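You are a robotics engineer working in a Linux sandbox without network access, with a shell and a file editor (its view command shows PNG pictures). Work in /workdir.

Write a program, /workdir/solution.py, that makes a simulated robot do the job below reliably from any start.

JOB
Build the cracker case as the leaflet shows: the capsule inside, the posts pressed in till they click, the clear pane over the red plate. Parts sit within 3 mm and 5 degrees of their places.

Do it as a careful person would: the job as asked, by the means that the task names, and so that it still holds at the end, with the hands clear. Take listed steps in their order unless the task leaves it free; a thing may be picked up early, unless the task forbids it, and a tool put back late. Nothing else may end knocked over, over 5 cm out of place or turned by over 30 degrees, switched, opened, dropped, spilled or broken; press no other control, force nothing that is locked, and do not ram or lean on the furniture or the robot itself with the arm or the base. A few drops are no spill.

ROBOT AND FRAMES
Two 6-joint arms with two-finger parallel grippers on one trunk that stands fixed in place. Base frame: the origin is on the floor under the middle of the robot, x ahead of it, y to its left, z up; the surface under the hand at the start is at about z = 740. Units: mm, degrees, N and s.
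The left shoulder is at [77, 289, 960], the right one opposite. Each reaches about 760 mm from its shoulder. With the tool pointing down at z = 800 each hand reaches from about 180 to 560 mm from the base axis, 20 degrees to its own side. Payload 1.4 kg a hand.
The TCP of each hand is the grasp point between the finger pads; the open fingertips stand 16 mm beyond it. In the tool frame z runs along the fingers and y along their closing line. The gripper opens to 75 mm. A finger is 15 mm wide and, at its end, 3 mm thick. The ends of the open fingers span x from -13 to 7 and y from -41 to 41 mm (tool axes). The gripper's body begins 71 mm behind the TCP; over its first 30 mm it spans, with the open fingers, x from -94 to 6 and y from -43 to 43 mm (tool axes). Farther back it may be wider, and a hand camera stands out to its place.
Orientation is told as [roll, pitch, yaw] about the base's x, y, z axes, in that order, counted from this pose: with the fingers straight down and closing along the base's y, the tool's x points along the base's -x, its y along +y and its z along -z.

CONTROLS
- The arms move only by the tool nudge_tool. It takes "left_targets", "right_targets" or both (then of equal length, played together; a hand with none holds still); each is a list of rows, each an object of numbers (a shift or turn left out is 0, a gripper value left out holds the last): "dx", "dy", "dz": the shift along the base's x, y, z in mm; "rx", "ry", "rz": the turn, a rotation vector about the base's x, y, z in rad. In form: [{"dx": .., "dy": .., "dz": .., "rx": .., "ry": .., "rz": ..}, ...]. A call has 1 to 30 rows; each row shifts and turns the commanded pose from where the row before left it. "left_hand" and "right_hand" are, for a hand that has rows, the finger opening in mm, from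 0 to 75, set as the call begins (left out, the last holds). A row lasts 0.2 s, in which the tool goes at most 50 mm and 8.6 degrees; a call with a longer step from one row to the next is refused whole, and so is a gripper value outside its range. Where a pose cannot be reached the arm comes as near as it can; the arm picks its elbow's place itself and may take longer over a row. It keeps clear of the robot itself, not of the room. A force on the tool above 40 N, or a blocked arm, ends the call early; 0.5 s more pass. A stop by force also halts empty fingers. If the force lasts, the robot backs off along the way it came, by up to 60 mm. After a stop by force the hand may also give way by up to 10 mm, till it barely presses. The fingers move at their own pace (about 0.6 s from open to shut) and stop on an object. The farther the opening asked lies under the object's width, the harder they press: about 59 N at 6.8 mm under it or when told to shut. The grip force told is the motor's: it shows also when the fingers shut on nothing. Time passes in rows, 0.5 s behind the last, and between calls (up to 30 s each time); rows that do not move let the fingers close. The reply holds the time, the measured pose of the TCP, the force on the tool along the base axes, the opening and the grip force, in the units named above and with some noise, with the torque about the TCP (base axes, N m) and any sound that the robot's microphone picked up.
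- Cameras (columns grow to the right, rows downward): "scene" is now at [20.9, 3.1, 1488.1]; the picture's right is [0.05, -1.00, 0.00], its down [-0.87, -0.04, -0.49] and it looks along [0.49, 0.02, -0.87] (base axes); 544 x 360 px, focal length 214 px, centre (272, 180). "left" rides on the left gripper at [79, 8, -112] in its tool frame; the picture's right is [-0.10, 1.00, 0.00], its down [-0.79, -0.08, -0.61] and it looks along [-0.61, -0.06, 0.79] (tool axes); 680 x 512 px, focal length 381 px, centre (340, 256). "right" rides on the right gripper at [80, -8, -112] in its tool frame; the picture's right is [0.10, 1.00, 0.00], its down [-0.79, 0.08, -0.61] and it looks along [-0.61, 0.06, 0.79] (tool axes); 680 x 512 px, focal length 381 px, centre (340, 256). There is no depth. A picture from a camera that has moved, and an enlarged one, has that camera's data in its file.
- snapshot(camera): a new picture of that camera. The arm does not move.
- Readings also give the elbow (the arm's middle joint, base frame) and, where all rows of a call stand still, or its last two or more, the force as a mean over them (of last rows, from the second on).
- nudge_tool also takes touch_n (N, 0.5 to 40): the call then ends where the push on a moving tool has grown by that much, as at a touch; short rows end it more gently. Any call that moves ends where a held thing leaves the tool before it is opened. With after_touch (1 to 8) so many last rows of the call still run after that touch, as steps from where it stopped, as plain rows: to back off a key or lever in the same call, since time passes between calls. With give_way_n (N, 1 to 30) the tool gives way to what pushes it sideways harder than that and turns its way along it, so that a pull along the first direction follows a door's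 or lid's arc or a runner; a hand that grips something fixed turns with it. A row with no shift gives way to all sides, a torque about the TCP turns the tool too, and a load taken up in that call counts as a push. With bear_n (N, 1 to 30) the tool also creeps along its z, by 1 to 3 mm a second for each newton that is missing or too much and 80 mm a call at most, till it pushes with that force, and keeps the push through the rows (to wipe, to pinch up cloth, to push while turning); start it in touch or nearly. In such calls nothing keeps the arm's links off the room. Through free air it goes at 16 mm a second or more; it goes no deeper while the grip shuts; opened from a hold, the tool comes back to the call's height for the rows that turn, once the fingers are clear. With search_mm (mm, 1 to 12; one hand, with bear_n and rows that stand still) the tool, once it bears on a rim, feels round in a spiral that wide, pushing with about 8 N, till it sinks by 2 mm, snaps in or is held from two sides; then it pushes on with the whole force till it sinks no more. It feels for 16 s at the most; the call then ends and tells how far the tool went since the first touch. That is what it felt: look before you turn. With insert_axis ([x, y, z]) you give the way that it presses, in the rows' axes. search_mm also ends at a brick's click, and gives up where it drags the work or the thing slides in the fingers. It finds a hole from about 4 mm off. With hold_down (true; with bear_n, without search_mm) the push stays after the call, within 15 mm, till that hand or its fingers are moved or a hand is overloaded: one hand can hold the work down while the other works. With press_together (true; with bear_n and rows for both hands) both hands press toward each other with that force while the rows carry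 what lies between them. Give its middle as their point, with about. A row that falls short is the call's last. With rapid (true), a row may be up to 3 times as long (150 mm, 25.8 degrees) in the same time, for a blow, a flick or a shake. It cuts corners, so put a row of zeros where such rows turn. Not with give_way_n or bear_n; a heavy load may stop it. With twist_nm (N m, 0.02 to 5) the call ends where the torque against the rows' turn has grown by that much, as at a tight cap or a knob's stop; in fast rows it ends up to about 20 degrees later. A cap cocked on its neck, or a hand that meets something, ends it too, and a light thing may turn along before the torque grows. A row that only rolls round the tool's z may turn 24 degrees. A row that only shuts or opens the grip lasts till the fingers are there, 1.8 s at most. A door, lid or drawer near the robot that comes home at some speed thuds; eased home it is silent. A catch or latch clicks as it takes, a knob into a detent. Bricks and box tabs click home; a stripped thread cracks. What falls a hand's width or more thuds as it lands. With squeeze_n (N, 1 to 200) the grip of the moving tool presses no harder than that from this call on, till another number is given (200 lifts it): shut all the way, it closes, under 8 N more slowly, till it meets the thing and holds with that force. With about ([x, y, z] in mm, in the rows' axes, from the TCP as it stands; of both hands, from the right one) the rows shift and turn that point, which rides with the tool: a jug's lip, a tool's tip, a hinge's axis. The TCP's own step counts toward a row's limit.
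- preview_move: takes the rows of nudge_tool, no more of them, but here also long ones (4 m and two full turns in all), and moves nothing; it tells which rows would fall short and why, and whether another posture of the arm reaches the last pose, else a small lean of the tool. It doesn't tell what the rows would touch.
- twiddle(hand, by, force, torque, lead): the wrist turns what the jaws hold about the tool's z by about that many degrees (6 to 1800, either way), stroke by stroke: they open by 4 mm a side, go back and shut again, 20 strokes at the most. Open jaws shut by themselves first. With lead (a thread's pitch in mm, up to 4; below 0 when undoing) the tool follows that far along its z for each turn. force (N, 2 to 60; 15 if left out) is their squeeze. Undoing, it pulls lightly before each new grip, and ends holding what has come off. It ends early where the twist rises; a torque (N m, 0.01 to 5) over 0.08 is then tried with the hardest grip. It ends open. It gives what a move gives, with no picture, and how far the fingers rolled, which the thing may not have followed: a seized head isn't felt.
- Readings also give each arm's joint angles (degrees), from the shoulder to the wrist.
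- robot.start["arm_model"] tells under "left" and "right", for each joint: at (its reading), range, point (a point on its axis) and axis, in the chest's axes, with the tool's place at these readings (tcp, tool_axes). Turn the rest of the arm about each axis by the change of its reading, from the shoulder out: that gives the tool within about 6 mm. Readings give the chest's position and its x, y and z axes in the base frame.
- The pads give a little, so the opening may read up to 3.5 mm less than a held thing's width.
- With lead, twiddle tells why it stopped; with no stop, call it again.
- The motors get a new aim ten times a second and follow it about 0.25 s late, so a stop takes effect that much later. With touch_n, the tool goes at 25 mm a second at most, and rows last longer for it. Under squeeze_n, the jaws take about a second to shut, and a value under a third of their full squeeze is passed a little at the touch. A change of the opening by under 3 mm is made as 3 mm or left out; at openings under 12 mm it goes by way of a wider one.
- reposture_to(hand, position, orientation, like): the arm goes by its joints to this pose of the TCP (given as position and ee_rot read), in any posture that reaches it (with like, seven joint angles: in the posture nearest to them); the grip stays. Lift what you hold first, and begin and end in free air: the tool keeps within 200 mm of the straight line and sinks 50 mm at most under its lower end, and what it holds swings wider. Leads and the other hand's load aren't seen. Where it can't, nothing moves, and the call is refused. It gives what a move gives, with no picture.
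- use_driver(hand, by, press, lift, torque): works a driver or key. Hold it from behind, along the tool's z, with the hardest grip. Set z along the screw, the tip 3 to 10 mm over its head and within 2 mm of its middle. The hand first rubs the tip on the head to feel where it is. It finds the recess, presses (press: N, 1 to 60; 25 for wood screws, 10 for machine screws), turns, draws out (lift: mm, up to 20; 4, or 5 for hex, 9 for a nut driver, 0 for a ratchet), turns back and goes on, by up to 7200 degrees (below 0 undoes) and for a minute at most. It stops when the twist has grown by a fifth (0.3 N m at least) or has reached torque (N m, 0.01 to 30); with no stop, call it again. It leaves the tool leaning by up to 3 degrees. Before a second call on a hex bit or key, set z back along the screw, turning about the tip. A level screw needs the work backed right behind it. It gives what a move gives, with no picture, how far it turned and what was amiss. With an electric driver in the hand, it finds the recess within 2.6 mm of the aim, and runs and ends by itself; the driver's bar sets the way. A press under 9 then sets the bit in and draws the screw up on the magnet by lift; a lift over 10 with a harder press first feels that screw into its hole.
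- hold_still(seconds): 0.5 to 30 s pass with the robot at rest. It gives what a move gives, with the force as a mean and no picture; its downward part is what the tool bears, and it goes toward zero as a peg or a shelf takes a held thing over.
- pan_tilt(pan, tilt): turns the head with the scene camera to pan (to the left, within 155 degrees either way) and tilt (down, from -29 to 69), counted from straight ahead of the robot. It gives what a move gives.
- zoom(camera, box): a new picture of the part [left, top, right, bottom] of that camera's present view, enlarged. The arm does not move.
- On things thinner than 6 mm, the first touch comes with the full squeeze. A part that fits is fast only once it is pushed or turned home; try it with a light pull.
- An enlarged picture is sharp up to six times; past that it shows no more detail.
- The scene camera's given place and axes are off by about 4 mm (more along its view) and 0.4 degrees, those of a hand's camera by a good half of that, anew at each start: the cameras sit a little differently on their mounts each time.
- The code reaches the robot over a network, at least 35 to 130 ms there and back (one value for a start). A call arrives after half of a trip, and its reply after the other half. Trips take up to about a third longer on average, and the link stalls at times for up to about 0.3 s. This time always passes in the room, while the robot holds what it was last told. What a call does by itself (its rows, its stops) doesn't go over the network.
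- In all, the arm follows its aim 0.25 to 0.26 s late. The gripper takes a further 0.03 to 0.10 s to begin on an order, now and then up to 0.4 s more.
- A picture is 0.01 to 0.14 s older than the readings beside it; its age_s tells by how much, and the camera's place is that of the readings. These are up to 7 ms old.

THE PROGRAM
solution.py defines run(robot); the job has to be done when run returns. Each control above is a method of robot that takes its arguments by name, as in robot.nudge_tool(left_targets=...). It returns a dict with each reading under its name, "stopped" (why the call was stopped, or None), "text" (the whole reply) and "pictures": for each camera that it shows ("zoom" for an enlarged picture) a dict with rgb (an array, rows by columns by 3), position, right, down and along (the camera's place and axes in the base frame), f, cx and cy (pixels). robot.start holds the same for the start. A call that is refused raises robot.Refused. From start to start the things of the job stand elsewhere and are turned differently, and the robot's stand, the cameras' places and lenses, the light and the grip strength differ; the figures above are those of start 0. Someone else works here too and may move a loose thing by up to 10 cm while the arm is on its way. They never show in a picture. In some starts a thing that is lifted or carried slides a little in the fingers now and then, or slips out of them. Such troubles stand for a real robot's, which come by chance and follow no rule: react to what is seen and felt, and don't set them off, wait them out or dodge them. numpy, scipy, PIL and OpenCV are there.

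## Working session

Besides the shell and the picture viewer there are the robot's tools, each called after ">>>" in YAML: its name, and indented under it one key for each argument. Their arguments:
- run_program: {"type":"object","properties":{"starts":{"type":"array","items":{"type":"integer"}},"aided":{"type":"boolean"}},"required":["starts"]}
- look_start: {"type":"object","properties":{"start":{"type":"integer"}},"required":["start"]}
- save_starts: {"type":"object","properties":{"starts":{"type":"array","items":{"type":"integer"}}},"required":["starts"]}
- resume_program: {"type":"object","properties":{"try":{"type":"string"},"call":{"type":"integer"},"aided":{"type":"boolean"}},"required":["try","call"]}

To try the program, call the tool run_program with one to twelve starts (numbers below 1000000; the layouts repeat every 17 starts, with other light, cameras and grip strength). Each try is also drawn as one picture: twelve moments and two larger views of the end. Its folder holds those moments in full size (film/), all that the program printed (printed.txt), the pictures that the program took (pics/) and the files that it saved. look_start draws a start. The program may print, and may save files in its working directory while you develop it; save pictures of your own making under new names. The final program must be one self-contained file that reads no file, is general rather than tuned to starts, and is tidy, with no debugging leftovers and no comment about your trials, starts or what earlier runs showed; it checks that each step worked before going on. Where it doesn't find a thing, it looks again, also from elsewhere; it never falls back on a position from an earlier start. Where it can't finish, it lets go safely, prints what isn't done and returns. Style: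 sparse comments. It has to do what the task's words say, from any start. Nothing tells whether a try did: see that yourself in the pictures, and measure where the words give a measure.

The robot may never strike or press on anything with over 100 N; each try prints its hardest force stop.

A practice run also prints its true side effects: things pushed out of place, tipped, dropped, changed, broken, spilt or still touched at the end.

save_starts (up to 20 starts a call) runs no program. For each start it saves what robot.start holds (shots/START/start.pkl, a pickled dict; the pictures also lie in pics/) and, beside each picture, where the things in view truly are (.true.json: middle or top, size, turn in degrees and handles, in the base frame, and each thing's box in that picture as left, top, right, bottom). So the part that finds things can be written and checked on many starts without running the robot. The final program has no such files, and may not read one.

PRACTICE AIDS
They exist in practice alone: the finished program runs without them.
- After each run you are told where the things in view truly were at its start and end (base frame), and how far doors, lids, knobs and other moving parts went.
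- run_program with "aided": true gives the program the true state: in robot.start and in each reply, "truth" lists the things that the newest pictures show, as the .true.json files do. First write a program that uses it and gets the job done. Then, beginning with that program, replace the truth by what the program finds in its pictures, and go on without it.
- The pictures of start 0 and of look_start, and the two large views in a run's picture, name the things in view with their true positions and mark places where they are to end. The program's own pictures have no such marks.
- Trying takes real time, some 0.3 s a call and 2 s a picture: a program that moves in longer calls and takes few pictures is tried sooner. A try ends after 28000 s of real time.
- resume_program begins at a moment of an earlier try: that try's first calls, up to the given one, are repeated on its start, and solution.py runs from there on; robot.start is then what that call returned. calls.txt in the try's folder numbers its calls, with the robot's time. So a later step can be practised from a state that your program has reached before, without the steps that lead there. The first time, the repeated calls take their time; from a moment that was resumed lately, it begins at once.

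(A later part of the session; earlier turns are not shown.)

>>> run_program:
  starts: [163,164,165,167,169,171,172,174,195,200,207,244]

```text
start 163: the program ran to its end; ended at 667 s after 386 calls; force stops 0; side effects: none; picture: runs/045_start163/film.png
truly, at the start (base frame, mm): case plinth middle [548.0, -128.0, 755.0], turned -6.0 degrees; blue pane middle [622.0, -342.0, 814.0], turned -64.0 degrees; blue pane middle [501.0, -402.0, 814.0], turned -64.0 degrees; blue pane middle [582.0, -362.0, 814.0], turned -64.0 degrees; clear pane middle [542.0, -382.0, 814.0], turned -64.0 degrees; drying capsule middle [378.0, -81.0, 756.0], turned -67.0 degrees; top frame middle [435.0, 172.0, 750.0], turned -168.0 degrees; case lid middle [630.0, 95.0, 758.0], turned 156.0 degrees; slotted post middle [373.0, -261.0, 820.0], turned -88.0 degrees; slotted post middle [375.0, -313.0, 820.0], turned -88.0 degrees; slotted post middle [377.0, -365.0, 820.0], turned -88.0 degrees; slotted post middle [379.0, -417.0, 820.0], turned -88.0 degrees; post holder middle [376.0, -339.0, 751.0], turned -88.0 degrees; pane holder middle [562.0, -372.0, 757.0], turned -64.0 degrees; white cracker box lid flap middle [495.0, -524.0, 741.0], turned to 0.0 degrees (shut 90.0, open 0.0); white cracker box left lid wing middle [385.0, -617.0, 741.0], turned to 0.0 degrees (shut 90.0, open 0.0)
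truly, at the end (base frame, mm): case plinth middle [407.0, -121.0, 755.0], turned -9.0 degrees; blue pane middle [338.0, -110.0, 828.0], turned 81.0 degrees; blue pane middle [476.0, -132.0, 828.0], turned 81.0 degrees; clear pane middle [395.0, -189.0, 828.0], turned -9.0 degrees; drying capsule middle [406.0, -120.0, 780.0], turned -107.0 degrees; top frame middle [407.0, -120.0, 892.0], turned 171.0 degrees; case lid middle [408.0, -120.0, 914.0], turned 171.0 degrees; slotted post middle [465.0, -200.0, 822.0], turned 171.0 degrees; slotted post middle [349.0, -40.0, 822.0], turned 81.0 degrees; slotted post middle [327.0, -178.0, 822.0], turned -9.0 degrees; post holder middle [375.0, -339.0, 751.0], turned -88.0 degrees; white cracker box left lid wing middle [385.0, -617.0, 741.0], turned to 0.0 degrees (shut 90.0, open 0.0); white cracker box lid flap middle [495.0, -524.0, 741.0], turned to 0.0 degrees (shut 90.0, open 0.0); white cracker box left back ear middle [375.0, -721.0, 741.0], turned to 0.0 degrees (shut 90.0, open 0.0); pane holder middle [526.0, -389.0, 757.0], turned -55.0 degrees; white cracker box lid middle [495.0, -620.0, 741.0], turned to 0.0 degrees (shut 90.0, open 0.0)
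truly, parts that move: white cracker box lid flap turns from 90 (shut) to 0 (open) degrees: 0 at the start, 0 to 0 on the way, 0 at the end; white cracker box left lid wing turns from 90 (shut) to 0 (open) degrees: 0 at the start, 0 to 0 on the way, 0 at the end; white cracker box lid turns from 90 (shut) to 0 (open) degrees: 0 at the start, 0 to 0 on the way, 0 at the end; white cracker box left back ear turns from 90 (shut) to 0 (open) degrees: 0 at the start, 0 to 0 on the way, 0 at the end; white cracker box right lid wing turns from 90 (shut) to 0 (open) degrees: 0 at the start, 0 to 0 on the way, 0 at the end
Mishap: the top frame does not sit in its place
The cracker case is built.

start 164: the program ran to its end; ended at 610 s after 338 calls; force stops 0; side effects: none; picture: runs/045_start164/film.png
truly, at the start (base frame, mm): case plinth middle [351.0, 48.0, 755.0], turned -166.0 degrees; blue pane middle [543.0, -225.0, 814.0], turned -104.0 degrees; blue pane middle [411.0, -193.0, 814.0], turned -104.0 degrees; blue pane middle [499.0, -214.0, 814.0], turned -104.0 degrees; clear pane middle [455.0, -203.0, 814.0], turned -104.0 degrees; drying capsule middle [550.0, -35.0, 756.0], turned -137.0 degrees; top frame middle [388.0, 282.0, 750.0], turned -93.0 degrees; case lid middle [581.0, 298.0, 758.0], turned -74.0 degrees; slotted post middle [299.0, -116.0, 820.0], turned -89.0 degrees; slotted post middle [300.0, -168.0, 820.0], turned -89.0 degrees; slotted post middle [301.0, -220.0, 820.0], turned -89.0 degrees; slotted post middle [302.0, -272.0, 820.0], turned -89.0 degrees; white cracker box left lid wing middle [285.0, -517.0, 741.0], turned to 0.0 degrees (shut 90.0, open 0.0); white cracker box lid flap middle [395.0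, -424.0, 741.0], turned to 0.0 degrees (shut 90.0, open 0.0); white cracker box lid middle [395.0, -520.0, 741.0], turned to 0.0 degrees (shut 90.0, open 0.0); white cracker box left back ear middle [275.0, -621.0, 741.0], turned to 0.0 degrees (shut 90.0, open 0.0)
truly, at the end (base frame, mm): case plinth middle [294.0, 25.0, 755.0], turned -171.0 degrees; blue pane middle [225.0, 13.0, 828.0], turned -81.0 degrees; top frame middle [294.0, 24.0, 892.0], turned -171.0 degrees; case lid middle [294.0, 25.0, 914.0], turned -81.0 degrees; slotted post middle [235.0, -56.0, 822.0], turned -81.0 degrees; slotted post middle [214.0, 83.0, 822.0], turned 9.0 degrees; white cracker box left lid wing middle [285.0, -517.0, 741.0], turned to 0.0 degrees (shut 90.0, open 0.0); white cracker box left back ear middle [275.0, -621.0, 741.0], turned to 0.0 degrees (shut 90.0, open 0.0); white cracker box lid flap middle [395.0, -424.0, 741.0], turned to 0.0 degrees (shut 90.0, open 0.0); white cracker box lid middle [395.0, -520.0, 741.0], turned to 0.0 degrees (shut 90.0, open 0.0); white cracker box back wall middle [395.0, -621.0, 741.0], turned to -0.0 degrees (shut 90.0, open 0.0); white cracker box left side middle [275.0, -727.0, 741.0], turned to 0.0 degrees (shut 90.0, open 0.0); post holder middle [300.0, -193.0, 751.0], turned -89.0 degrees; white cracker box right lid wing middle [506.0, -517.0, 741.0], turned to 0.0 degrees (shut 90.0, open 0.0); white cracker box middle [395.0, -727.0, 741.0], turned 0.0 degrees; white cracker box right back ear middle [516.0, -621.0, 741.0], turned to 0.0 degrees (shut 90.0, open 0.0)
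truly, parts that move: white cracker box left lid wing turns from 90 (shut) to 0 (open) degrees: 0 at the start, 0 to 0 on the way, 0 at the end; white cracker box lid flap turns from 90 (shut) to 0 (open) degrees: 0 at the start, 0 to 0 on the way, 0 at the end; white cracker box lid turns from 90 (shut) to 0 (open) degrees: 0 at the start, 0 to 0 on the way, 0 at the end; white cracker box left back ear turns from 90 (shut) to 0 (open) degrees: 0 at the start, 0 to 0 on the way, 0 at the end; white cracker box right lid wing turns from 90 (shut) to 0 (open) degrees: 0 at the start, 0 to 0 on the way, 0 at the end; white cracker box back wall turns from 90 (shut) to 0 (open) degrees: -0 at the start, -0 to -0 on the way, -0 at the end; white cracker box left side turns from 90 (shut) to 0 (open) degrees: 0 at the start, 0 to 0 on the way, 0 at the end; white cracker box right back ear turns from 90 (shut) to 0 (open) degrees: 0 at the start, 0 to 0 on the way, 0 at the end
The cracker case is built.

start 165: the program ran to its end; ended at 678 s after 362 calls; force stops 0; side effects: none; picture: runs/045_start165/film.png
truly, at the start (base frame, mm): case plinth middle [544.0, -53.0, 755.0], turned 83.0 degrees; blue pane middle [592.0, -329.0, 814.0], turned -90.0 degrees; blue pane middle [457.0, -328.0, 814.0], turned -90.0 degrees; blue pane middle [547.0, -329.0, 814.0], turned -90.0 degrees; clear pane middle [502.0, -329.0, 814.0], turned -90.0 degrees; drying capsule middle [365.0, -122.0, 756.0], turned 170.0 degrees; top frame middle [432.0, 231.0, 750.0], turned -179.0 degrees; slotted post middle [353.0, -206.0, 820.0], turned -79.0 degrees; slotted post middle [363.0, -257.0, 820.0], turned -79.0 degrees; slotted post middle [373.0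, -308.0, 820.0], turned -79.0 degrees; slotted post middle [382.0, -359.0, 820.0], turned -79.0 degrees; white cracker box left lid wing middle [385.0, -567.0, 741.0], turned to 0.0 degrees (shut 90.0, open 0.0); white cracker box left back ear middle [375.0, -671.0, 741.0], turned to 0.0 degrees (shut 90.0, open 0.0); post holder middle [368.0, -282.0, 751.0], turned -79.0 degrees; white cracker box lid flap middle [495.0, -474.0, 741.0], turned to 0.0 degrees (shut 90.0, open 0.0); white cracker box lid middle [495.0, -570.0, 741.0], turned to 0.0 degrees (shut 90.0, open 0.0)
truly, at the end (base frame, mm): case plinth middle [402.0, -67.0, 755.0], turned 83.0 degrees; blue pane middle [332.0, -60.0, 828.0], turned 83.0 degrees; top frame middle [402.0, -68.0, 892.0], turned 173.0 degrees; case lid middle [403.0, -67.0, 914.0], turned -97.0 degrees; slotted post middle [324.0, -129.0, 822.0], turned 173.0 degrees; slotted post middle [341.0, 10.0, 822.0], turned -96.0 degrees; white cracker box left lid wing middle [385.0, -567.0, 741.0], turned to 0.0 degrees (shut 90.0, open 0.0); post holder middle [367.0, -283.0, 751.0], turned -79.0 degrees; white cracker box left back ear middle [375.0, -671.0, 741.0], turned to 0.0 degrees (shut 90.0, open 0.0); white cracker box lid flap middle [495.0, -474.0, 741.0], turned to 0.0 degrees (shut 90.0, open 0.0); white cracker box lid middle [495.0, -570.0, 741.0], turned to 0.0 degrees (shut 90.0, open 0.0); pane holder middle [514.0, -329.0, 757.0], turned -72.0 degrees
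truly, parts that move: white cracker box left lid wing turns from 90 (shut) to 0 (open) degrees: 0 at the start, 0 to 0 on the way, 0 at the end; white cracker box left back ear turns from 90 (shut) to 0 (open) degrees: 0 at the start, 0 to 0 on the way, 0 at the end; white cracker box lid flap turns from 90 (shut) to 0 (open) degrees: 0 at the start, 0 to 0 on the way, 0 at the end; white cracker box lid turns from 90 (shut) to 0 (open) degrees: 0 at the start, 0 to 0 on the way, 0 at the end; white cracker box right lid wing turns from 90 (shut) to 0 (open) degrees: 0 at the start, 0 to 0 on the way, 0 at the end
Mishap: the fingers did not close on the plinth
The cracker case is built.

start 167: the program ran to its end; ended at 638 s after 365 calls; force stops 0; side effects: none; picture: runs/045_start167/film.png
truly, at the start (base frame, mm): case plinth middle [475.0, -39.0, 755.0], turned -89.0 degrees; blue pane middle [598.0, -260.0, 814.0], turned -81.0 degrees; blue pane middle [465.0, -280.0, 814.0], turned -81.0 degrees; blue pane middle [554.0, -267.0, 814.0], turned -81.0 degrees; clear pane middle [509.0, -273.0, 814.0], turned -81.0 degrees; drying capsule middle [320.0, -75.0, 756.0], turned 8.0 degrees; top frame middle [398.0, 204.0, 750.0], turned -82.0 degrees; case lid middle [617.0, 165.0, 758.0], turned -148.0 degrees; slotted post middle [363.0, -216.0, 820.0], turned -96.0 degrees; slotted post middle [358.0, -268.0, 820.0], turned -96.0 degrees; slotted post middle [352.0, -320.0, 820.0], turned -96.0 degrees; slotted post middle [347.0, -371.0, 820.0], turned -96.0 degrees; white cracker box left lid wing middle [335.0, -567.0, 741.0], turned to 0.0 degrees (shut 90.0, open 0.0); white cracker box left back ear middle [325.0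, -671.0, 741.0], turned to 0.0 degrees (shut 90.0, open 0.0); white cracker box lid flap middle [445.0, -474.0, 741.0], turned to 0.0 degrees (shut 90.0, open 0.0); post holder middle [355.0, -294.0, 751.0], turned -96.0 degrees
truly, at the end (base frame, mm): case plinth middle [343.0, -74.0, 755.0], turned -91.0 degrees; clear pane middle [273.0, -72.0, 828.0], turned 89.0 degrees; drying capsule middle [344.0, -74.0, 780.0], turned -78.0 degrees; top frame middle [344.0, -74.0, 892.0], turned -92.0 degrees; case lid middle [344.0, -73.0, 914.0], turned 179.0 degrees; slotted post middle [272.0, -142.0, 822.0], turned 179.0 degrees; slotted post middle [276.0, -2.0, 822.0], turned -91.0 degrees; white cracker box left lid wing middle [335.0, -567.0, 741.0], turned to 0.0 degrees (shut 90.0, open 0.0); post holder middle [354.0, -294.0, 751.0], turned -97.0 degrees; white cracker box lid flap middle [445.0, -474.0, 741.0], turned to 0.0 degrees (shut 90.0, open 0.0); white cracker box left back ear middle [325.0, -671.0, 741.0], turned to 0.0 degrees (shut 90.0, open 0.0); white cracker box lid middle [445.0, -570.0, 741.0], turned to 0.0 degrees (shut 90.0, open 0.0); white cracker box back wall middle [445.0, -671.0, 741.0], turned to -0.0 degrees (shut 90.0, open 0.0); pane holder middle [499.0, -271.0, 757.0], turned -63.0 degrees; white cracker box left side middle [324.0, -777.0, 741.0], turned to 0.0 degrees (shut 90.0, open 0.0)
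truly, parts that move: white cracker box left lid wing turns from 90 (shut) to 0 (open) degrees: 0 at the start, 0 to 0 on the way, 0 at the end; white cracker box left back ear turns from 90 (shut) to 0 (open) degrees: 0 at the start, 0 to 0 on the way, 0 at the end; white cracker box lid flap turns from 90 (shut) to 0 (open) degrees: 0 at the start, 0 to 0 on the way, 0 at the end; white cracker box lid turns from 90 (shut) to 0 (open) degrees: 0 at the start, 0 to 0 on the way, 0 at the end; white cracker box right lid wing turns from 90 (shut) to 0 (open) degrees: 0 at the start, 0 to 0 on the way, 0 at the end; white cracker box back wall turns from 90 (shut) to 0 (open) degrees: -0 at the start, -0 to -0 on the way, -0 at the end; white cracker box left side turns from 90 (shut) to 0 (open) degrees: 0 at the start, 0 to 0 on the way, 0 at the end
The cracker case is built.

start 169: the program ran to its end; ended at 579 s after 340 calls; force stops 0; side effects: none; picture: runs/045_start169/film.png
truly, at the start (base frame, mm): case plinth middle [452.0, 83.0, 755.0], turned 103.0 degrees; blue pane middle [534.0, -123.0, 814.0], turned -86.0 degrees; blue pane middle [400.0, -134.0, 814.0], turned -86.0 degrees; blue pane middle [490.0, -127.0, 814.0], turned -86.0 degrees; clear pane middle [445.0, -130.0, 814.0], turned -86.0 degrees; drying capsule middle [280.0, 135.0, 756.0], turned -162.0 degrees; top frame middle [321.0, 319.0, 750.0], turned -97.0 degrees; case lid middle [504.0, 379.0, 758.0], turned -175.0 degrees; slotted post middle [295.0, -86.0, 820.0], turned -104.0 degrees; slotted post middle [282.0, -136.0, 820.0], turned -104.0 degrees; slotted post middle [270.0, -187.0, 820.0], turned -104.0 degrees; slotted post middle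 [257.0, -237.0, 820.0], turned -104.0 degrees; post holder middle [276.0, -162.0, 751.0], turned -104.0 degrees; pane holder middle [467.0, -128.0, 757.0], turned -86.0 degrees; white cracker box lid flap middle [395.0, -324.0, 741.0], turned to 0.0 degrees (shut 90.0, open 0.0); white cracker box left lid wing middle [285.0, -417.0, 741.0], turned to 0.0 degrees (shut 90.0, open 0.0)
truly, at the end (base frame, mm): case plinth middle [313.0, 70.0, 755.0], turned 97.0 degrees; blue pane middle [242.0, 63.0, 828.0], turned -83.0 degrees; drying capsule middle [312.0, 71.0, 780.0], turned 149.0 degrees; top frame middle [311.0, 70.0, 892.0], turned -83.0 degrees; case lid middle [311.0, 70.0, 914.0], turned 97.0 degrees; slotted post middle [251.0, -8.0, 822.0], turned -83.0 degrees; slotted post middle [234.0, 131.0, 822.0], turned 7.0 degrees; white cracker box left lid wing middle [285.0, -417.0, 741.0], turned to 0.0 degrees (shut 90.0, open 0.0); white cracker box left back ear middle [275.0, -521.0, 741.0], turned to 0.0 degrees (shut 90.0, open 0.0); white cracker box left side middle [274.0, -627.0, 741.0], turned to 0.0 degrees (shut 90.0, open 0.0); white cracker box lid middle [395.0, -420.0, 741.0], turned to 0.0 degrees (shut 90.0, open 0.0); white cracker box back wall middle [395.0, -521.0, 741.0], turned to -0.0 degrees (shut 90.0, open 0.0); white cracker box lid flap middle [395.0, -324.0, 741.0], turned to 0.0 degrees (shut 90.0, open 0.0); white cracker box middle [395.0, -627.0, 741.0], turned 0.0 degrees; white cracker box left front ear middle [274.0, -734.0, 741.0], turned to -0.0 degrees (shut 90.0, open 0.0); post holder middle [276.0, -162.0, 751.0], turned -104.0 degrees
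truly, parts that move: white cracker box lid flap turns from 90 (shut) to 0 (open) degrees: 0 at the start, 0 to 0 on the way, 0 at the end; white cracker box left lid wing turns from 90 (shut) to 0 (open) degrees: 0 at the start, 0 to 0 on the way, 0 at the end; white cracker box left back ear turns from 90 (shut) to 0 (open) degrees: 0 at the start, 0 to 0 on the way, 0 at the end; white cracker box lid turns from 90 (shut) to 0 (open) degrees: 0 at the start, 0 to 0 on the way, 0 at the end; white cracker box back wall turns from 90 (shut) to 0 (open) degrees: -0 at the start, -0 to -0 on the way, -0 at the end; white cracker box left side turns from 90 (shut) to 0 (open) degrees: 0 at the start, 0 to 0 on the way, 0 at the end; white cracker box left front ear turns from 90 (shut) to 0 (open) degrees: -0 at the start, -0 to -0 on the way, -0 at the end
The cracker case is built.

start 171: the program ran to its end; ended at 660 s after 345 calls; force stops 0; side effects: none; picture: runs/045_start171/film.png
truly, at the start (base frame, mm): case plinth middle [480.0, 73.0, 755.0], turned 123.0 degrees; blue pane middle [515.0, -188.0, 814.0], turned -96.0 degrees; blue pane middle [381.0, -174.0, 814.0], turned -96.0 degrees; blue pane middle [470.0, -184.0, 814.0], turned -96.0 degrees; clear pane middle [426.0, -179.0, 814.0], turned -96.0 degrees; drying capsule middle [267.0, -49.0, 756.0], turned 70.0 degrees; top frame middle [340.0, 306.0, 750.0], turned -92.0 degrees; case lid middle [548.0, 325.0, 758.0], turned 79.0 degrees; slotted post middle [282.0, -121.0, 820.0], turned -96.0 degrees; slotted post middle [277.0, -173.0, 820.0], turned -96.0 degrees; slotted post middle [271.0, -225.0, 820.0], turned -96.0 degrees; slotted post middle [266.0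, -277.0, 820.0], turned -96.0 degrees; white cracker box left lid wing middle [285.0, -467.0, 741.0], turned to 0.0 degrees (shut 90.0, open 0.0); white cracker box left back ear middle [275.0, -571.0, 741.0], turned to 0.0 degrees (shut 90.0, open 0.0); white cracker box lid middle [395.0, -470.0, 741.0], turned to 0.0 degrees (shut 90.0, open 0.0); white cracker box lid flap middle [395.0, -374.0, 741.0], turned to 0.0 degrees (shut 90.0, open 0.0)
truly, at the end (base frame, mm): case plinth middle [303.0, 23.0, 755.0], turned 89.0 degrees; blue pane middle [232.0, 25.0, 828.0], turned -91.0 degrees; clear pane middle [372.0, 22.0, 828.0], turned -91.0 degrees; drying capsule middle [302.0, 23.0, 780.0], turned 62.0 degrees; top frame middle [303.0, 23.0, 892.0], turned -91.0 degrees; case lid middle [303.0, 24.0, 914.0], turned -1.0 degrees; slotted post middle [373.0, 92.0, 822.0], turned -1.0 degrees; slotted post middle [231.0, -46.0, 822.0], turned -91.0 degrees; slotted post middle [233.0, 94.0, 822.0], turned 0.0 degrees; white cracker box left lid wing middle [285.0, -467.0, 741.0], turned to 0.0 degrees (shut 90.0, open 0.0); white cracker box left back ear middle [275.0, -571.0, 741.0], turned to 0.0 degrees (shut 90.0, open 0.0); white cracker box lid middle [395.0, -470.0, 741.0], turned to 0.0 degrees (shut 90.0, open 0.0); white cracker box left side middle [275.0, -677.0, 741.0], turned to 0.0 degrees (shut 90.0, open 0.0); white cracker box back wall middle [395.0, -571.0, 741.0], turned to -0.0 degrees (shut 90.0, open 0.0); white cracker box lid flap middle [395.0, -374.0, 741.0], turned to 0.0 degrees (shut 90.0, open 0.0); post holder middle [274.0, -199.0, 751.0], turned -96.0 degrees
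truly, parts that move: white cracker box left lid wing turns from 90 (shut) to 0 (open) degrees: 0 at the start, 0 to 0 on the way, 0 at the end; white cracker box left back ear turns from 90 (shut) to 0 (open) degrees: 0 at the start, 0 to 0 on the way, 0 at the end; white cracker box lid turns from 90 (shut) to 0 (open) degrees: 0 at the start, 0 to 0 on the way, 0 at the end; white cracker box lid flap turns from 90 (shut) to 0 (open) degrees: 0 at the start, 0 to 0 on the way, 0 at the end; white cracker box left side turns from 90 (shut) to 0 (open) degrees: 0 at the start, 0 to 0 on the way, 0 at the end; white cracker box back wall turns from 90 (shut) to 0 (open) degrees: -0 at the start, -0 to -0 on the way, -0 at the end; white cracker box right lid wing turns from 90 (shut) to 0 (open) degrees: 0 at the start, 0 to 0 on the way, 0 at the end
Mishap: the lid is not seen where it was
The cracker case is built.

start 172: the program ran to its end; ended at 628 s after 350 calls; force stops 0; side effects: none; picture: runs/045_start172/film.png
truly, at the start (base frame, mm): case plinth middle [429.0, 35.0, 755.0], turned 7.0 degrees; blue pane middle [614.0, -299.0, 814.0], turned -100.0 degrees; blue pane middle [481.0, -275.0, 814.0], turned -100.0 degrees; blue pane middle [570.0, -291.0, 814.0], turned -100.0 degrees; clear pane middle [525.0, -283.0, 814.0], turned -100.0 degrees; drying capsule middle [521.0, -110.0, 756.0], turned -163.0 degrees; top frame middle [421.0, 277.0, 750.0], turned -85.0 degrees; slotted post middle [373.0, -112.0, 820.0], turned -93.0 degrees; slotted post middle [370.0, -164.0, 820.0], turned -93.0 degrees; slotted post middle [367.0, -216.0, 820.0], turned -93.0 degrees; slotted post middle [364.0, -268.0, 820.0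], turned -93.0 degrees; white cracker box left lid wing middle [385.0, -517.0, 741.0], turned to 0.0 degrees (shut 90.0, open 0.0); white cracker box left back ear middle [375.0, -621.0, 741.0], turned to 0.0 degrees (shut 90.0, open 0.0); white cracker box lid flap middle [495.0, -424.0, 741.0], turned to 0.0 degrees (shut 90.0, open 0.0); white cracker box lid middle [495.0, -520.0, 741.0], turned to 0.0 degrees (shut 90.0, open 0.0); white cracker box back wall middle [495.0, -621.0, 741.0], turned to -0.0 degrees (shut 90.0, open 0.0)
truly, at the end (base frame, mm): case plinth middle [386.0, 13.0, 755.0], turned -2.0 degrees; blue pane middle [316.0, 17.0, 828.0], turned -92.0 degrees; top frame middle [387.0, 15.0, 892.0], turned -92.0 degrees; case lid middle [387.0, 14.0, 914.0], turned 178.0 degrees; slotted post middle [319.0, 86.0, 822.0], turned -92.0 degrees; slotted post middle [314.0, -54.0, 822.0], turned -92.0 degrees; white cracker box left lid wing middle [385.0, -517.0, 741.0], turned to 0.0 degrees (shut 90.0, open 0.0); white cracker box left back ear middle [375.0, -621.0, 741.0], turned to 0.0 degrees (shut 90.0, open 0.0); white cracker box lid flap middle [495.0, -424.0, 741.0], turned to 0.0 degrees (shut 90.0, open 0.0); white cracker box lid middle [495.0, -520.0, 741.0], turned to 0.0 degrees (shut 90.0, open 0.0); post holder middle [369.0, -190.0, 751.0], turned -93.0 degrees; white cracker box left side middle [374.0, -727.0, 741.0], turned to 0.0 degrees (shut 90.0, open 0.0); white cracker box back wall middle [495.0, -621.0, 741.0], turned to -0.0 degrees (shut 90.0, open 0.0); pane holder middle [511.0, -284.0, 757.0], turned -110.0 degrees
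truly, parts that move: white cracker box left lid wing turns from 90 (shut) to 0 (open) degrees: 0 at the start, 0 to 0 on the way, 0 at the end; white cracker box left back ear turns from 90 (shut) to 0 (open) degrees: 0 at the start, 0 to 0 on the way, 0 at the end; white cracker box lid flap turns from 90 (shut) to 0 (open) degrees: 0 at the start, 0 to 0 on the way, 0 at the end; white cracker box lid turns from 90 (shut) to 0 (open) degrees: 0 at the start, 0 to 0 on the way, 0 at the end; white cracker box back wall turns from 90 (shut) to 0 (open) degrees: -0 at the start, -0 to -0 on the way, -0 at the end; white cracker box right lid wing turns from 90 (shut) to 0 (open) degrees: 0 at the start, 0 to 0 on the way, 0 at the end; white cracker box left side turns from 90 (shut) to 0 (open) degrees: 0 at the start, 0 to 0 on the way, 0 at the end
The cracker case is built.

start 174: the program ran to its end; ended at 633 s after 351 calls; force stops 0; side effects: none; picture: runs/045_start174/film.png
truly, at the start (base frame, mm): case plinth middle [446.0, -100.0, 755.0], turned -98.0 degrees; blue pane middle [598.0, -308.0, 814.0], turned -78.0 degrees; blue pane middle [466.0, -336.0, 814.0], turned -78.0 degrees; blue pane middle [554.0, -317.0, 814.0], turned -78.0 degrees; clear pane middle [510.0, -327.0, 814.0], turned -78.0 degrees; drying capsule middle [640.0, -56.0, 756.0], turned -75.0 degrees; top frame middle [419.0, 123.0, 750.0], turned -93.0 degrees; case lid middle [621.0, 181.0, 758.0], turned -177.0 degrees; slotted post middle [304.0, -247.0, 820.0], turned -90.0 degrees; slotted post middle [304.0, -299.0, 820.0], turned -90.0 degrees; slotted post middle [304.0, -351.0, 820.0], turned -90.0 degrees; slotted post middle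 [304.0, -403.0, 820.0], turned -90.0 degrees; post holder middle [304.0, -325.0, 751.0], turned -90.0 degrees; pane holder middle [532.0, -322.0, 757.0], turned -78.0 degrees; white cracker box lid flap middle [445.0, -524.0, 741.0], turned to 0.0 degrees (shut 90.0, open 0.0); white cracker box left lid wing middle [335.0, -617.0, 741.0], turned to 0.0 degrees (shut 90.0, open 0.0)
truly, at the end (base frame, mm): case plinth middle [345.0, -111.0, 755.0], turned -99.0 degrees; clear pane middle [276.0, -100.0, 828.0], turned 81.0 degrees; drying capsule middle [345.0, -110.0, 780.0], turned -116.0 degrees; top frame middle [346.0, -112.0, 892.0], turned -99.0 degrees; case lid middle [346.0, -111.0, 914.0], turned 171.0 degrees; slotted post middle [265.0, -169.0, 822.0], turned -9.0 degrees; slotted post middle [287.0, -31.0, 822.0], turned 82.0 degrees; post holder middle [303.0, -325.0, 751.0], turned -90.0 degrees; white cracker box left lid wing middle [335.0, -617.0, 741.0], turned to 0.0 degrees (shut 90.0, open 0.0); white cracker box lid flap middle [445.0, -524.0, 741.0], turned to 0.0 degrees (shut 90.0, open 0.0); white cracker box left back ear middle [325.0, -721.0, 741.0], turned to 0.0 degrees (shut 90.0, open 0.0); white cracker box lid middle [445.0, -620.0, 741.0], turned to 0.0 degrees (shut 90.0, open 0.0); pane holder middle [493.0, -331.0, 757.0], turned -73.0 degrees
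truly, parts that move: white cracker box lid flap turns from 90 (shut) to 0 (open) degrees: 0 at the start, 0 to 0 on the way, 0 at the end; white cracker box left lid wing turns from 90 (shut) to 0 (open) degrees: 0 at the start, 0 to 0 on the way, 0 at the end; white cracker box lid turns from 90 (shut) to 0 (open) degrees: 0 at the start, 0 to 0 on the way, 0 at the end; white cracker box left back ear turns from 90 (shut) to 0 (open) degrees: 0 at the start, 0 to 0 on the way, 0 at the end; white cracker box right lid wing turns from 90 (shut) to 0 (open) degrees: 0 at the start, 0 to 0 on the way, 0 at the end
The cracker case is built.

start 195: the program ran to its end; ended at 640 s after 363 calls; force stops 0; side effects: none; picture: runs/045_start195/film.png
truly, at the start (base frame, mm): case plinth middle [457.0, -27.0, 755.0], turned 176.0 degrees; blue pane middle [624.0, -267.0, 814.0], turned -85.0 degrees; blue pane middle [489.0, -278.0, 814.0], turned -85.0 degrees; blue pane middle [579.0, -271.0, 814.0], turned -85.0 degrees; clear pane middle [534.0, -275.0, 814.0], turned -85.0 degrees; drying capsule middle [633.0, -53.0, 756.0], turned 40.0 degrees; top frame middle [387.0, 202.0, 750.0], turned -89.0 degrees; case lid middle [577.0, 255.0, 758.0], turned 90.0 degrees; slotted post middle [391.0, -252.0, 820.0], turned -105.0 degrees; slotted post middle [377.0, -302.0, 820.0], turned -105.0 degrees; slotted post middle [363.0, -352.0, 820.0], turned -105.0 degrees; slotted post middle [349.0, -402.0, 820.0], turned -105.0 degrees; white cracker box left lid wing middle [335.0, -567.0, 741.0], turned to 0.0 degrees (shut 90.0, open 0.0); white cracker box left back ear middle [325.0, -671.0, 741.0], turned to 0.0 degrees (shut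 90.0, open 0.0); post holder middle [370.0, -327.0, 751.0], turned -105.0 degrees; white cracker box lid flap middle [445.0, -474.0, 741.0], turned to 0.0 degrees (shut 90.0, open 0.0)
truly, at the end (base frame, mm): case plinth middle [340.0, -76.0, 755.0], turned 176.0 degrees; blue pane middle [270.0, -72.0, 828.0], turned 86.0 degrees; top frame middle [340.0, -76.0, 892.0], turned -4.0 degrees; case lid middle [341.0, -76.0, 914.0], turned 86.0 degrees; slotted post middle [265.0, -141.0, 822.0], turned 176.0 degrees; slotted post middle [275.0, -2.0, 822.0], turned 87.0 degrees; white cracker box left lid wing middle [335.0, -567.0, 741.0], turned to 0.0 degrees (shut 90.0, open 0.0); post holder middle [369.0, -327.0, 751.0], turned -106.0 degrees; white cracker box left back ear middle [325.0, -671.0, 741.0], turned to 0.0 degrees (shut 90.0, open 0.0); white cracker box lid flap middle [445.0, -474.0, 741.0], turned to 0.0 degrees (shut 90.0, open 0.0); white cracker box lid middle [445.0, -570.0, 741.0], turned to 0.0 degrees (shut 90.0, open 0.0); white cracker box back wall middle [445.0, -671.0, 741.0], turned to -0.0 degrees (shut 90.0, open 0.0); white cracker box left side middle [325.0, -777.0, 741.0], turned to 0.0 degrees (shut 90.0, open 0.0)
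truly, parts that move: white cracker box left lid wing turns from 90 (shut) to 0 (open) degrees: 0 at the start, 0 to 0 on the way, 0 at the end; white cracker box left back ear turns from 90 (shut) to 0 (open) degrees: 0 at the start, 0 to 0 on the way, 0 at the end; white cracker box lid flap turns from 90 (shut) to 0 (open) degrees: 0 at the start, 0 to 0 on the way, 0 at the end; white cracker box lid turns from 90 (shut) to 0 (open) degrees: 0 at the start, 0 to 0 on the way, 0 at the end; white cracker box right lid wing turns from 90 (shut) to 0 (open) degrees: 0 at the start, 0 to 0 on the way, 0 at the end; white cracker box back wall turns from 90 (shut) to 0 (open) degrees: -0 at the start, -0 to -0 on the way, -0 at the end; white cracker box left side turns from 90 (shut) to 0 (open) degrees: 0 at the start, 0 to 0 on the way, 0 at the end
Mishap: the top frame is not seen where it was
The cracker case is built.

start 200: the program ran to its end; ended at 602 s after 336 calls; force stops 0; side effects: none; picture: runs/045_start200/film.png
truly, at the start (base frame, mm): case plinth middle [449.0, 88.0, 755.0], turned -85.0 degrees; blue pane middle [625.0, -153.0, 814.0], turned -99.0 degrees; blue pane middle [492.0, -131.0, 814.0], turned -99.0 degrees; blue pane middle [581.0, -145.0, 814.0], turned -99.0 degrees; clear pane middle [536.0, -138.0, 814.0], turned -99.0 degrees; drying capsule middle [592.0, 151.0, 756.0], turned 26.0 degrees; top frame middle [377.0, 294.0, 750.0], turned -87.0 degrees; case lid middle [571.0, 278.0, 758.0], turned 2.0 degrees; slotted post middle [384.0, -58.0, 820.0], turned -81.0 degrees; slotted post middle [392.0, -110.0, 820.0], turned -81.0 degrees; slotted post middle [401.0, -161.0, 820.0], turned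 -81.0 degrees; slotted post middle [409.0, -212.0, 820.0], turned -81.0 degrees; white cracker box left lid wing middle [335.0, -417.0, 741.0], turned to 0.0 degrees (shut 90.0, open 0.0); white cracker box left back ear middle [325.0, -521.0, 741.0], turned to 0.0 degrees (shut 90.0, open 0.0); white cracker box lid middle [445.0, -420.0, 741.0], turned to 0.0 degrees (shut 90.0, open 0.0); white cracker box back wall middle [445.0, -521.0, 741.0], turned to -0.0 degrees (shut 90.0, open 0.0)
truly, at the end (base frame, mm): case plinth middle [343.0, 68.0, 755.0], turned -82.0 degrees; clear pane middle [275.0, 58.0, 828.0], turned -81.0 degrees; drying capsule middle [343.0, 68.0, 780.0], turned 45.0 degrees; top frame middle [344.0, 68.0, 892.0], turned -81.0 degrees; case lid middle [345.0, 67.0, 914.0], turned -81.0 degrees; slotted post middle [264.0, 127.0, 822.0], turned -81.0 degrees; slotted post middle [285.0, -12.0, 822.0], turned -82.0 degrees; white cracker box left back ear middle [325.0, -521.0, 741.0], turned to 0.0 degrees (shut 90.0, open 0.0); white cracker box left lid wing middle [335.0, -417.0, 741.0], turned to 0.0 degrees (shut 90.0, open 0.0); white cracker box left side middle [324.0, -627.0, 741.0], turned to 0.0 degrees (shut 90.0, open 0.0); white cracker box back wall middle [445.0, -521.0, 741.0], turned to -0.0 degrees (shut 90.0, open 0.0); white cracker box lid middle [445.0, -420.0, 741.0], turned to 0.0 degrees (shut 90.0, open 0.0); white cracker box lid flap middle [445.0, -324.0, 741.0], turned to 0.0 degrees (shut 90.0, open 0.0); white cracker box middle [445.0, -627.0, 741.0], turned 0.0 degrees; white cracker box left front ear middle [324.0, -734.0, 741.0], turned to -0.0 degrees (shut 90.0, open 0.0)
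truly, parts that move: white cracker box left lid wing turns from 90 (shut) to 0 (open) degrees: 0 at the start, 0 to 0 on the way, 0 at the end; white cracker box left back ear turns from 90 (shut) to 0 (open) degrees: 0 at the start, 0 to 0 on the way, 0 at the end; white cracker box lid turns from 90 (shut) to 0 (open) degrees: 0 at the start, 0 to 0 on the way, 0 at the end; white cracker box back wall turns from 90 (shut) to 0 (open) degrees: -0 at the start, -0 to -0 on the way, -0 at the end; white cracker box left side turns from 90 (shut) to 0 (open) degrees: 0 at the start, 0 to 0 on the way, 0 at the end; white cracker box lid flap turns from 90 (shut) to 0 (open) degrees: 0 at the start, 0 to 0 on the way, 0 at the end; white cracker box right lid wing turns from 90 (shut) to 0 (open) degrees: 0 at the start, 0 to 0 on the way, 0 at the end; white cracker box left front ear turns from 90 (shut) to 0 (open) degrees: -0 at the start, -0 to -0 on the way, -0 at the end
The cracker case is built.

start 207: the program ran to its end; ended at 634 s after 366 calls; force stops 0; side effects: none; picture: runs/045_start207/film.png
truly, at the start (base frame, mm): case plinth middle [534.0, -98.0, 755.0], turned 1.0 degrees; blue pane middle [620.0, -331.0, 814.0], turned -113.0 degrees; blue pane middle [495.0, -279.0, 814.0], turned -113.0 degrees; blue pane middle [578.0, -313.0, 814.0], turned -113.0 degrees; clear pane middle [537.0, -296.0, 814.0], turned -113.0 degrees; drying capsule middle [346.0, -70.0, 756.0], turned 81.0 degrees; top frame middle [367.0, 135.0, 750.0], turned 174.0 degrees; case lid middle [653.0, 238.0, 758.0], turned 48.0 degrees; slotted post middle [321.0, -158.0, 820.0], turned -76.0 degrees; slotted post middle [334.0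, -209.0, 820.0], turned -76.0 degrees; slotted post middle [346.0, -259.0, 820.0], turned -76.0 degrees; slotted post middle [359.0, -310.0, 820.0], turned -76.0 degrees; white cracker box left lid wing middle [335.0, -567.0, 741.0], turned to 0.0 degrees (shut 90.0, open 0.0); white cracker box left back ear middle [325.0, -671.0, 741.0], turned to 0.0 degrees (shut 90.0, open 0.0); white cracker box lid flap middle [445.0, -474.0, 741.0], turned to 0.0 degrees (shut 90.0, open 0.0); white cracker box lid middle [445.0, -570.0, 741.0], turned to 0.0 degrees (shut 90.0, open 0.0)
truly, at the end (base frame, mm): case plinth middle [457.0, -68.0, 755.0], turned -8.0 degrees; blue pane middle [387.0, -58.0, 828.0], turned -98.0 degrees; drying capsule middle [456.0, -67.0, 780.0], turned 52.0 degrees; top frame middle [457.0, -67.0, 892.0], turned 172.0 degrees; case lid middle [458.0, -66.0, 914.0], turned -8.0 degrees; slotted post middle [378.0, -127.0, 822.0], turned 173.0 degrees; slotted post middle [397.0, 12.0, 822.0], turned 83.0 degrees; white cracker box left lid wing middle [335.0, -567.0, 741.0], turned to 0.0 degrees (shut 90.0, open 0.0); white cracker box lid flap middle [445.0, -474.0, 741.0], turned to 0.0 degrees (shut 90.0, open 0.0); white cracker box left back ear middle [325.0, -671.0, 741.0], turned to 0.0 degrees (shut 90.0, open 0.0); post holder middle [340.0, -234.0, 751.0], turned -76.0 degrees; white cracker box lid middle [445.0, -570.0, 741.0], turned to 0.0 degrees (shut 90.0, open 0.0); white cracker box back wall middle [445.0, -671.0, 741.0], turned to -0.0 degrees (shut 90.0, open 0.0); white cracker box left side middle [324.0, -777.0, 741.0], turned to 0.0 degrees (shut 90.0, open 0.0); pane holder middle [521.0, -288.0, 757.0], turned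 -131.0 degrees
truly, parts that move: white cracker box left lid wing turns from 90 (shut) to 0 (open) degrees: 0 at the start, 0 to 0 on the way, 0 at the end; white cracker box left back ear turns from 90 (shut) to 0 (open) degrees: 0 at the start, 0 to 0 on the way, 0 at the end; white cracker box lid flap turns from 90 (shut) to 0 (open) degrees: 0 at the start, 0 to 0 on the way, 0 at the end; white cracker box lid turns from 90 (shut) to 0 (open) degrees: 0 at the start, 0 to 0 on the way, 0 at the end; white cracker box right lid wing turns from 90 (shut) to 0 (open) degrees: 0 at the start, 0 to 0 on the way, 0 at the end; white cracker box back wall turns from 90 (shut) to 0 (open) degrees: -0 at the start, -0 to -0 on the way, -0 at the end; white cracker box left side turns from 90 (shut) to 0 (open) degrees: 0 at the start, 0 to 0 on the way, 0 at the end
The cracker case is built.

start 244: the program ran to its end; ended at 838 s after 464 calls; force stops 0; side effects: none; picture: runs/045_start244/film.png
truly, at the start (base frame, mm): case plinth middle [435.0, 135.0, 755.0], turned 177.0 degrees; blue pane middle [580.0, -180.0, 814.0], turned -101.0 degrees; blue pane middle [448.0, -154.0, 814.0], turned -101.0 degrees; blue pane middle [536.0, -171.0, 814.0], turned -101.0 degrees; clear pane middle [492.0, -163.0, 814.0], turned -101.0 degrees; drying capsule middle [553.0, -37.0, 756.0], turned -91.0 degrees; top frame middle [382.0, 351.0, 750.0], turned -97.0 degrees; case lid middle [560.0, 411.0, 758.0], turned 174.0 degrees; slotted post middle [325.0, -7.0, 820.0], turned -82.0 degrees; slotted post middle [332.0, -58.0, 820.0], turned -82.0 degrees; slotted post middle [339.0, -110.0, 820.0], turned -82.0 degrees; slotted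 post middle [346.0, -161.0, 820.0], turned -82.0 degrees; white cracker box left lid wing middle [335.0, -417.0, 741.0], turned to 0.0 degrees (shut 90.0, open 0.0); white cracker box left back ear middle [325.0, -521.0, 741.0], turned to 0.0 degrees (shut 90.0, open 0.0); white cracker box lid middle [445.0, -420.0, 741.0], turned to 0.0 degrees (shut 90.0, open 0.0); white cracker box back wall middle [445.0, -521.0, 741.0], turned to -0.0 degrees (shut 90.0, open 0.0)
truly, at the end (base frame, mm): case plinth middle [461.0, 54.0, 755.0], turned -165.0 degrees; blue pane middle [481.0, -14.0, 828.0], turned -165.0 degrees; blue pane middle [529.0, 73.0, 828.0], turned -75.0 degrees; blue pane middle [394.0, 35.0, 828.0], turned -75.0 degrees; top frame middle [462.0, 53.0, 892.0], turned -164.0 degrees; case lid middle [462.0, 53.0, 914.0], turned -164.0 degrees; slotted post middle [375.0, 102.0, 822.0], turned -74.0 degrees; slotted post middle [413.0, -33.0, 822.0], turned -164.0 degrees; slotted post middle [548.0, 4.0, 822.0], turned -75.0 degrees; white cracker box left back ear middle [325.0, -521.0, 741.0], turned to 0.0 degrees (shut 90.0, open 0.0); white cracker box left lid wing middle [335.0, -417.0, 741.0], turned to 0.0 degrees (shut 90.0, open 0.0); white cracker box left side middle [324.0, -627.0, 741.0], turned to 0.0 degrees (shut 90.0, open 0.0); white cracker box back wall middle [445.0, -521.0, 741.0], turned to -0.0 degrees (shut 90.0, open 0.0); white cracker box lid middle [445.0, -420.0, 741.0], turned to 0.0 degrees (shut 90.0, open 0.0); white cracker box left front ear middle [324.0, -734.0, 741.0], turned to -0.0 degrees (shut 90.0, open 0.0); white cracker box lid flap middle [445.0, -324.0, 741.0], turned to 0.0 degrees (shut 90.0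, open 0.0)
truly, parts that move: white cracker box left lid wing turns from 90 (shut) to 0 (open) degrees: 0 at the start, 0 to 0 on the way, 0 at the end; white cracker box left back ear turns from 90 (shut) to 0 (open) degrees: 0 at the start, 0 to 0 on the way, 0 at the end; white cracker box lid turns from 90 (shut) to 0 (open) degrees: 0 at the start, 0 to 0 on the way, 0 at the end; white cracker box back wall turns from 90 (shut) to 0 (open) degrees: -0 at the start, -0 to -0 on the way, -0 at the end; white cracker box left side turns from 90 (shut) to 0 (open) degrees: 0 at the start, 0 to 0 on the way, 0 at the end; white cracker box lid flap turns from 90 (shut) to 0 (open) degrees: 0 at the start, 0 to 0 on the way, 0 at the end; white cracker box right lid wing turns from 90 (shut) to 0 (open) degrees: 0 at the start, 0 to 0 on the way, 0 at the end; white cracker box left front ear turns from 90 (shut) to 0 (open) degrees: -0 at the start, -0 to -0 on the way, -0 at the end
Mishap: the clear pane does not find its slot
Mishap: the lid is not seen where it was
The cracker case is built.
```

View /workdir/runs/045_start244/film.png

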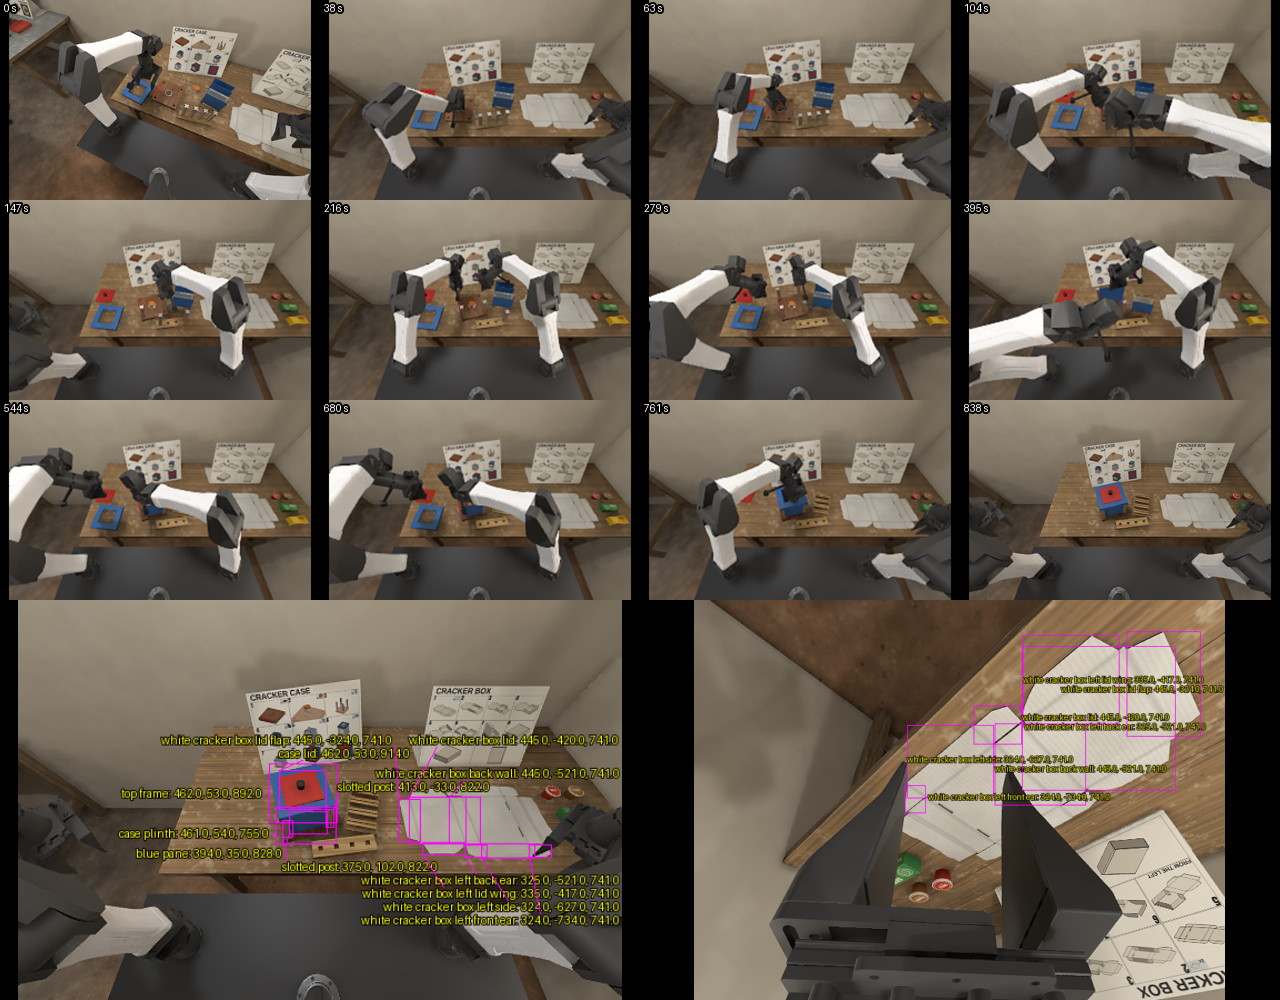

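View /workdir/runs/045_start163/film.png

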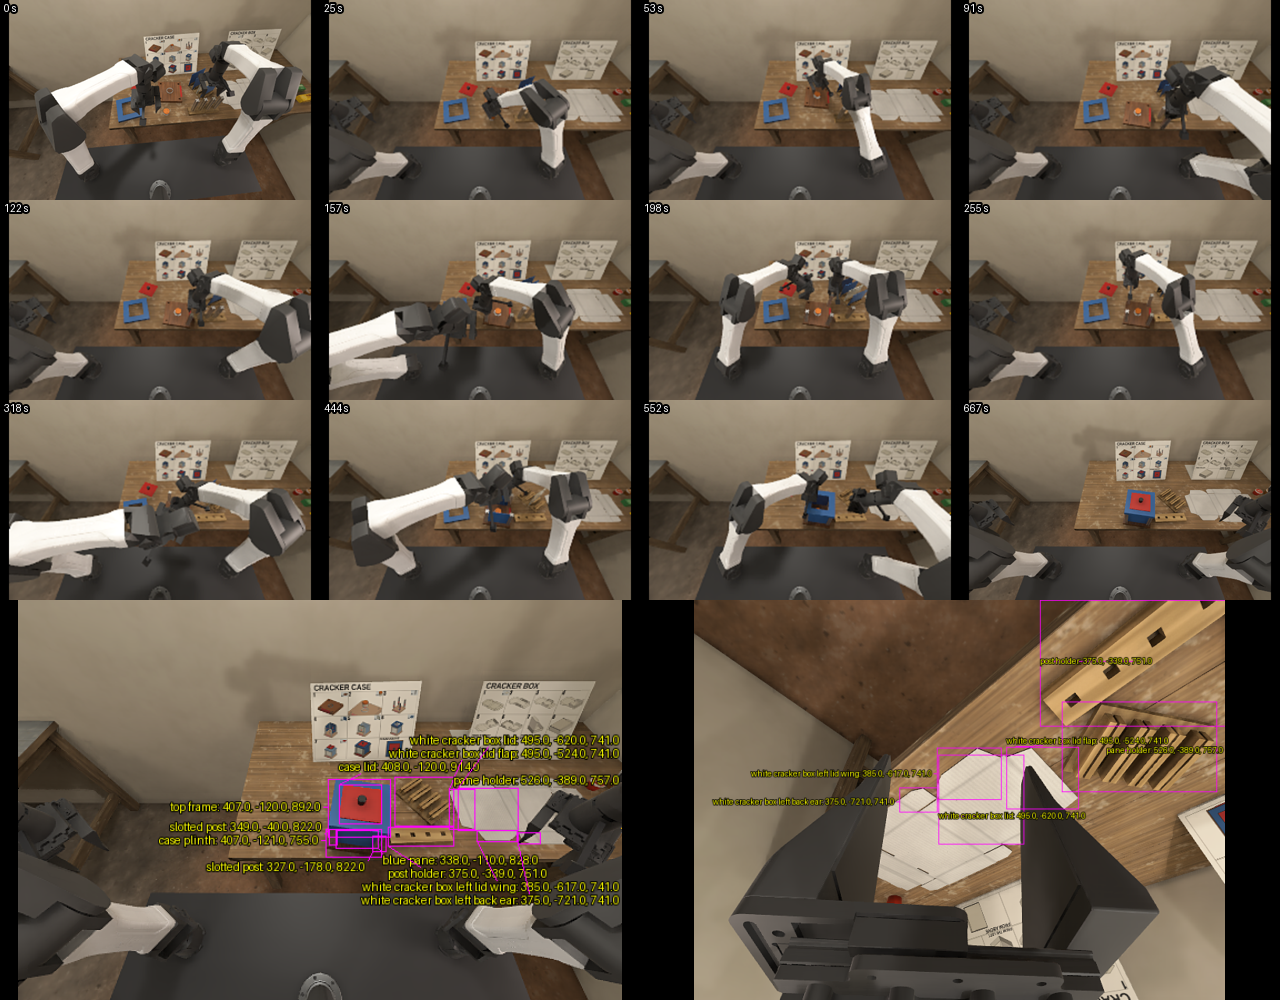

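```bash
cd /workdir && ls runs/045_start244 runs/045_start244/film && for d in runs/045_*; do echo $d $(grep -ci click $d/calls.txt) ; done; head -5 runs/045_start244/calls.txt | cut -c1-400
```

```text
runs/045_start244:
calls.txt
film
film.png
pics
printed.txt
solution.py

runs/045_start244/film:
00_0s.png
01_38s.png
02_63s.png
03_104s.png
04_147s.png
05_216s.png
06_279s.png
07_395s.png
08_544s.png
09_680s.png
10_761s.png
11_838s.png
runs/045_start163 0
runs/045_start164 0
runs/045_start165 0
runs/045_start167 0
runs/045_start169 0
runs/045_start171 0
runs/045_start172 0
runs/045_start174 0
runs/045_start195 0
runs/045_start200 0
runs/045_start207 0
runs/045_start244 0
1 0.8 s reposture_to
2 1.6 s reposture_to
3 5.3 s nudge_tool
4 7.9 s nudge_tool
5 9.3 s pan_tilt
```

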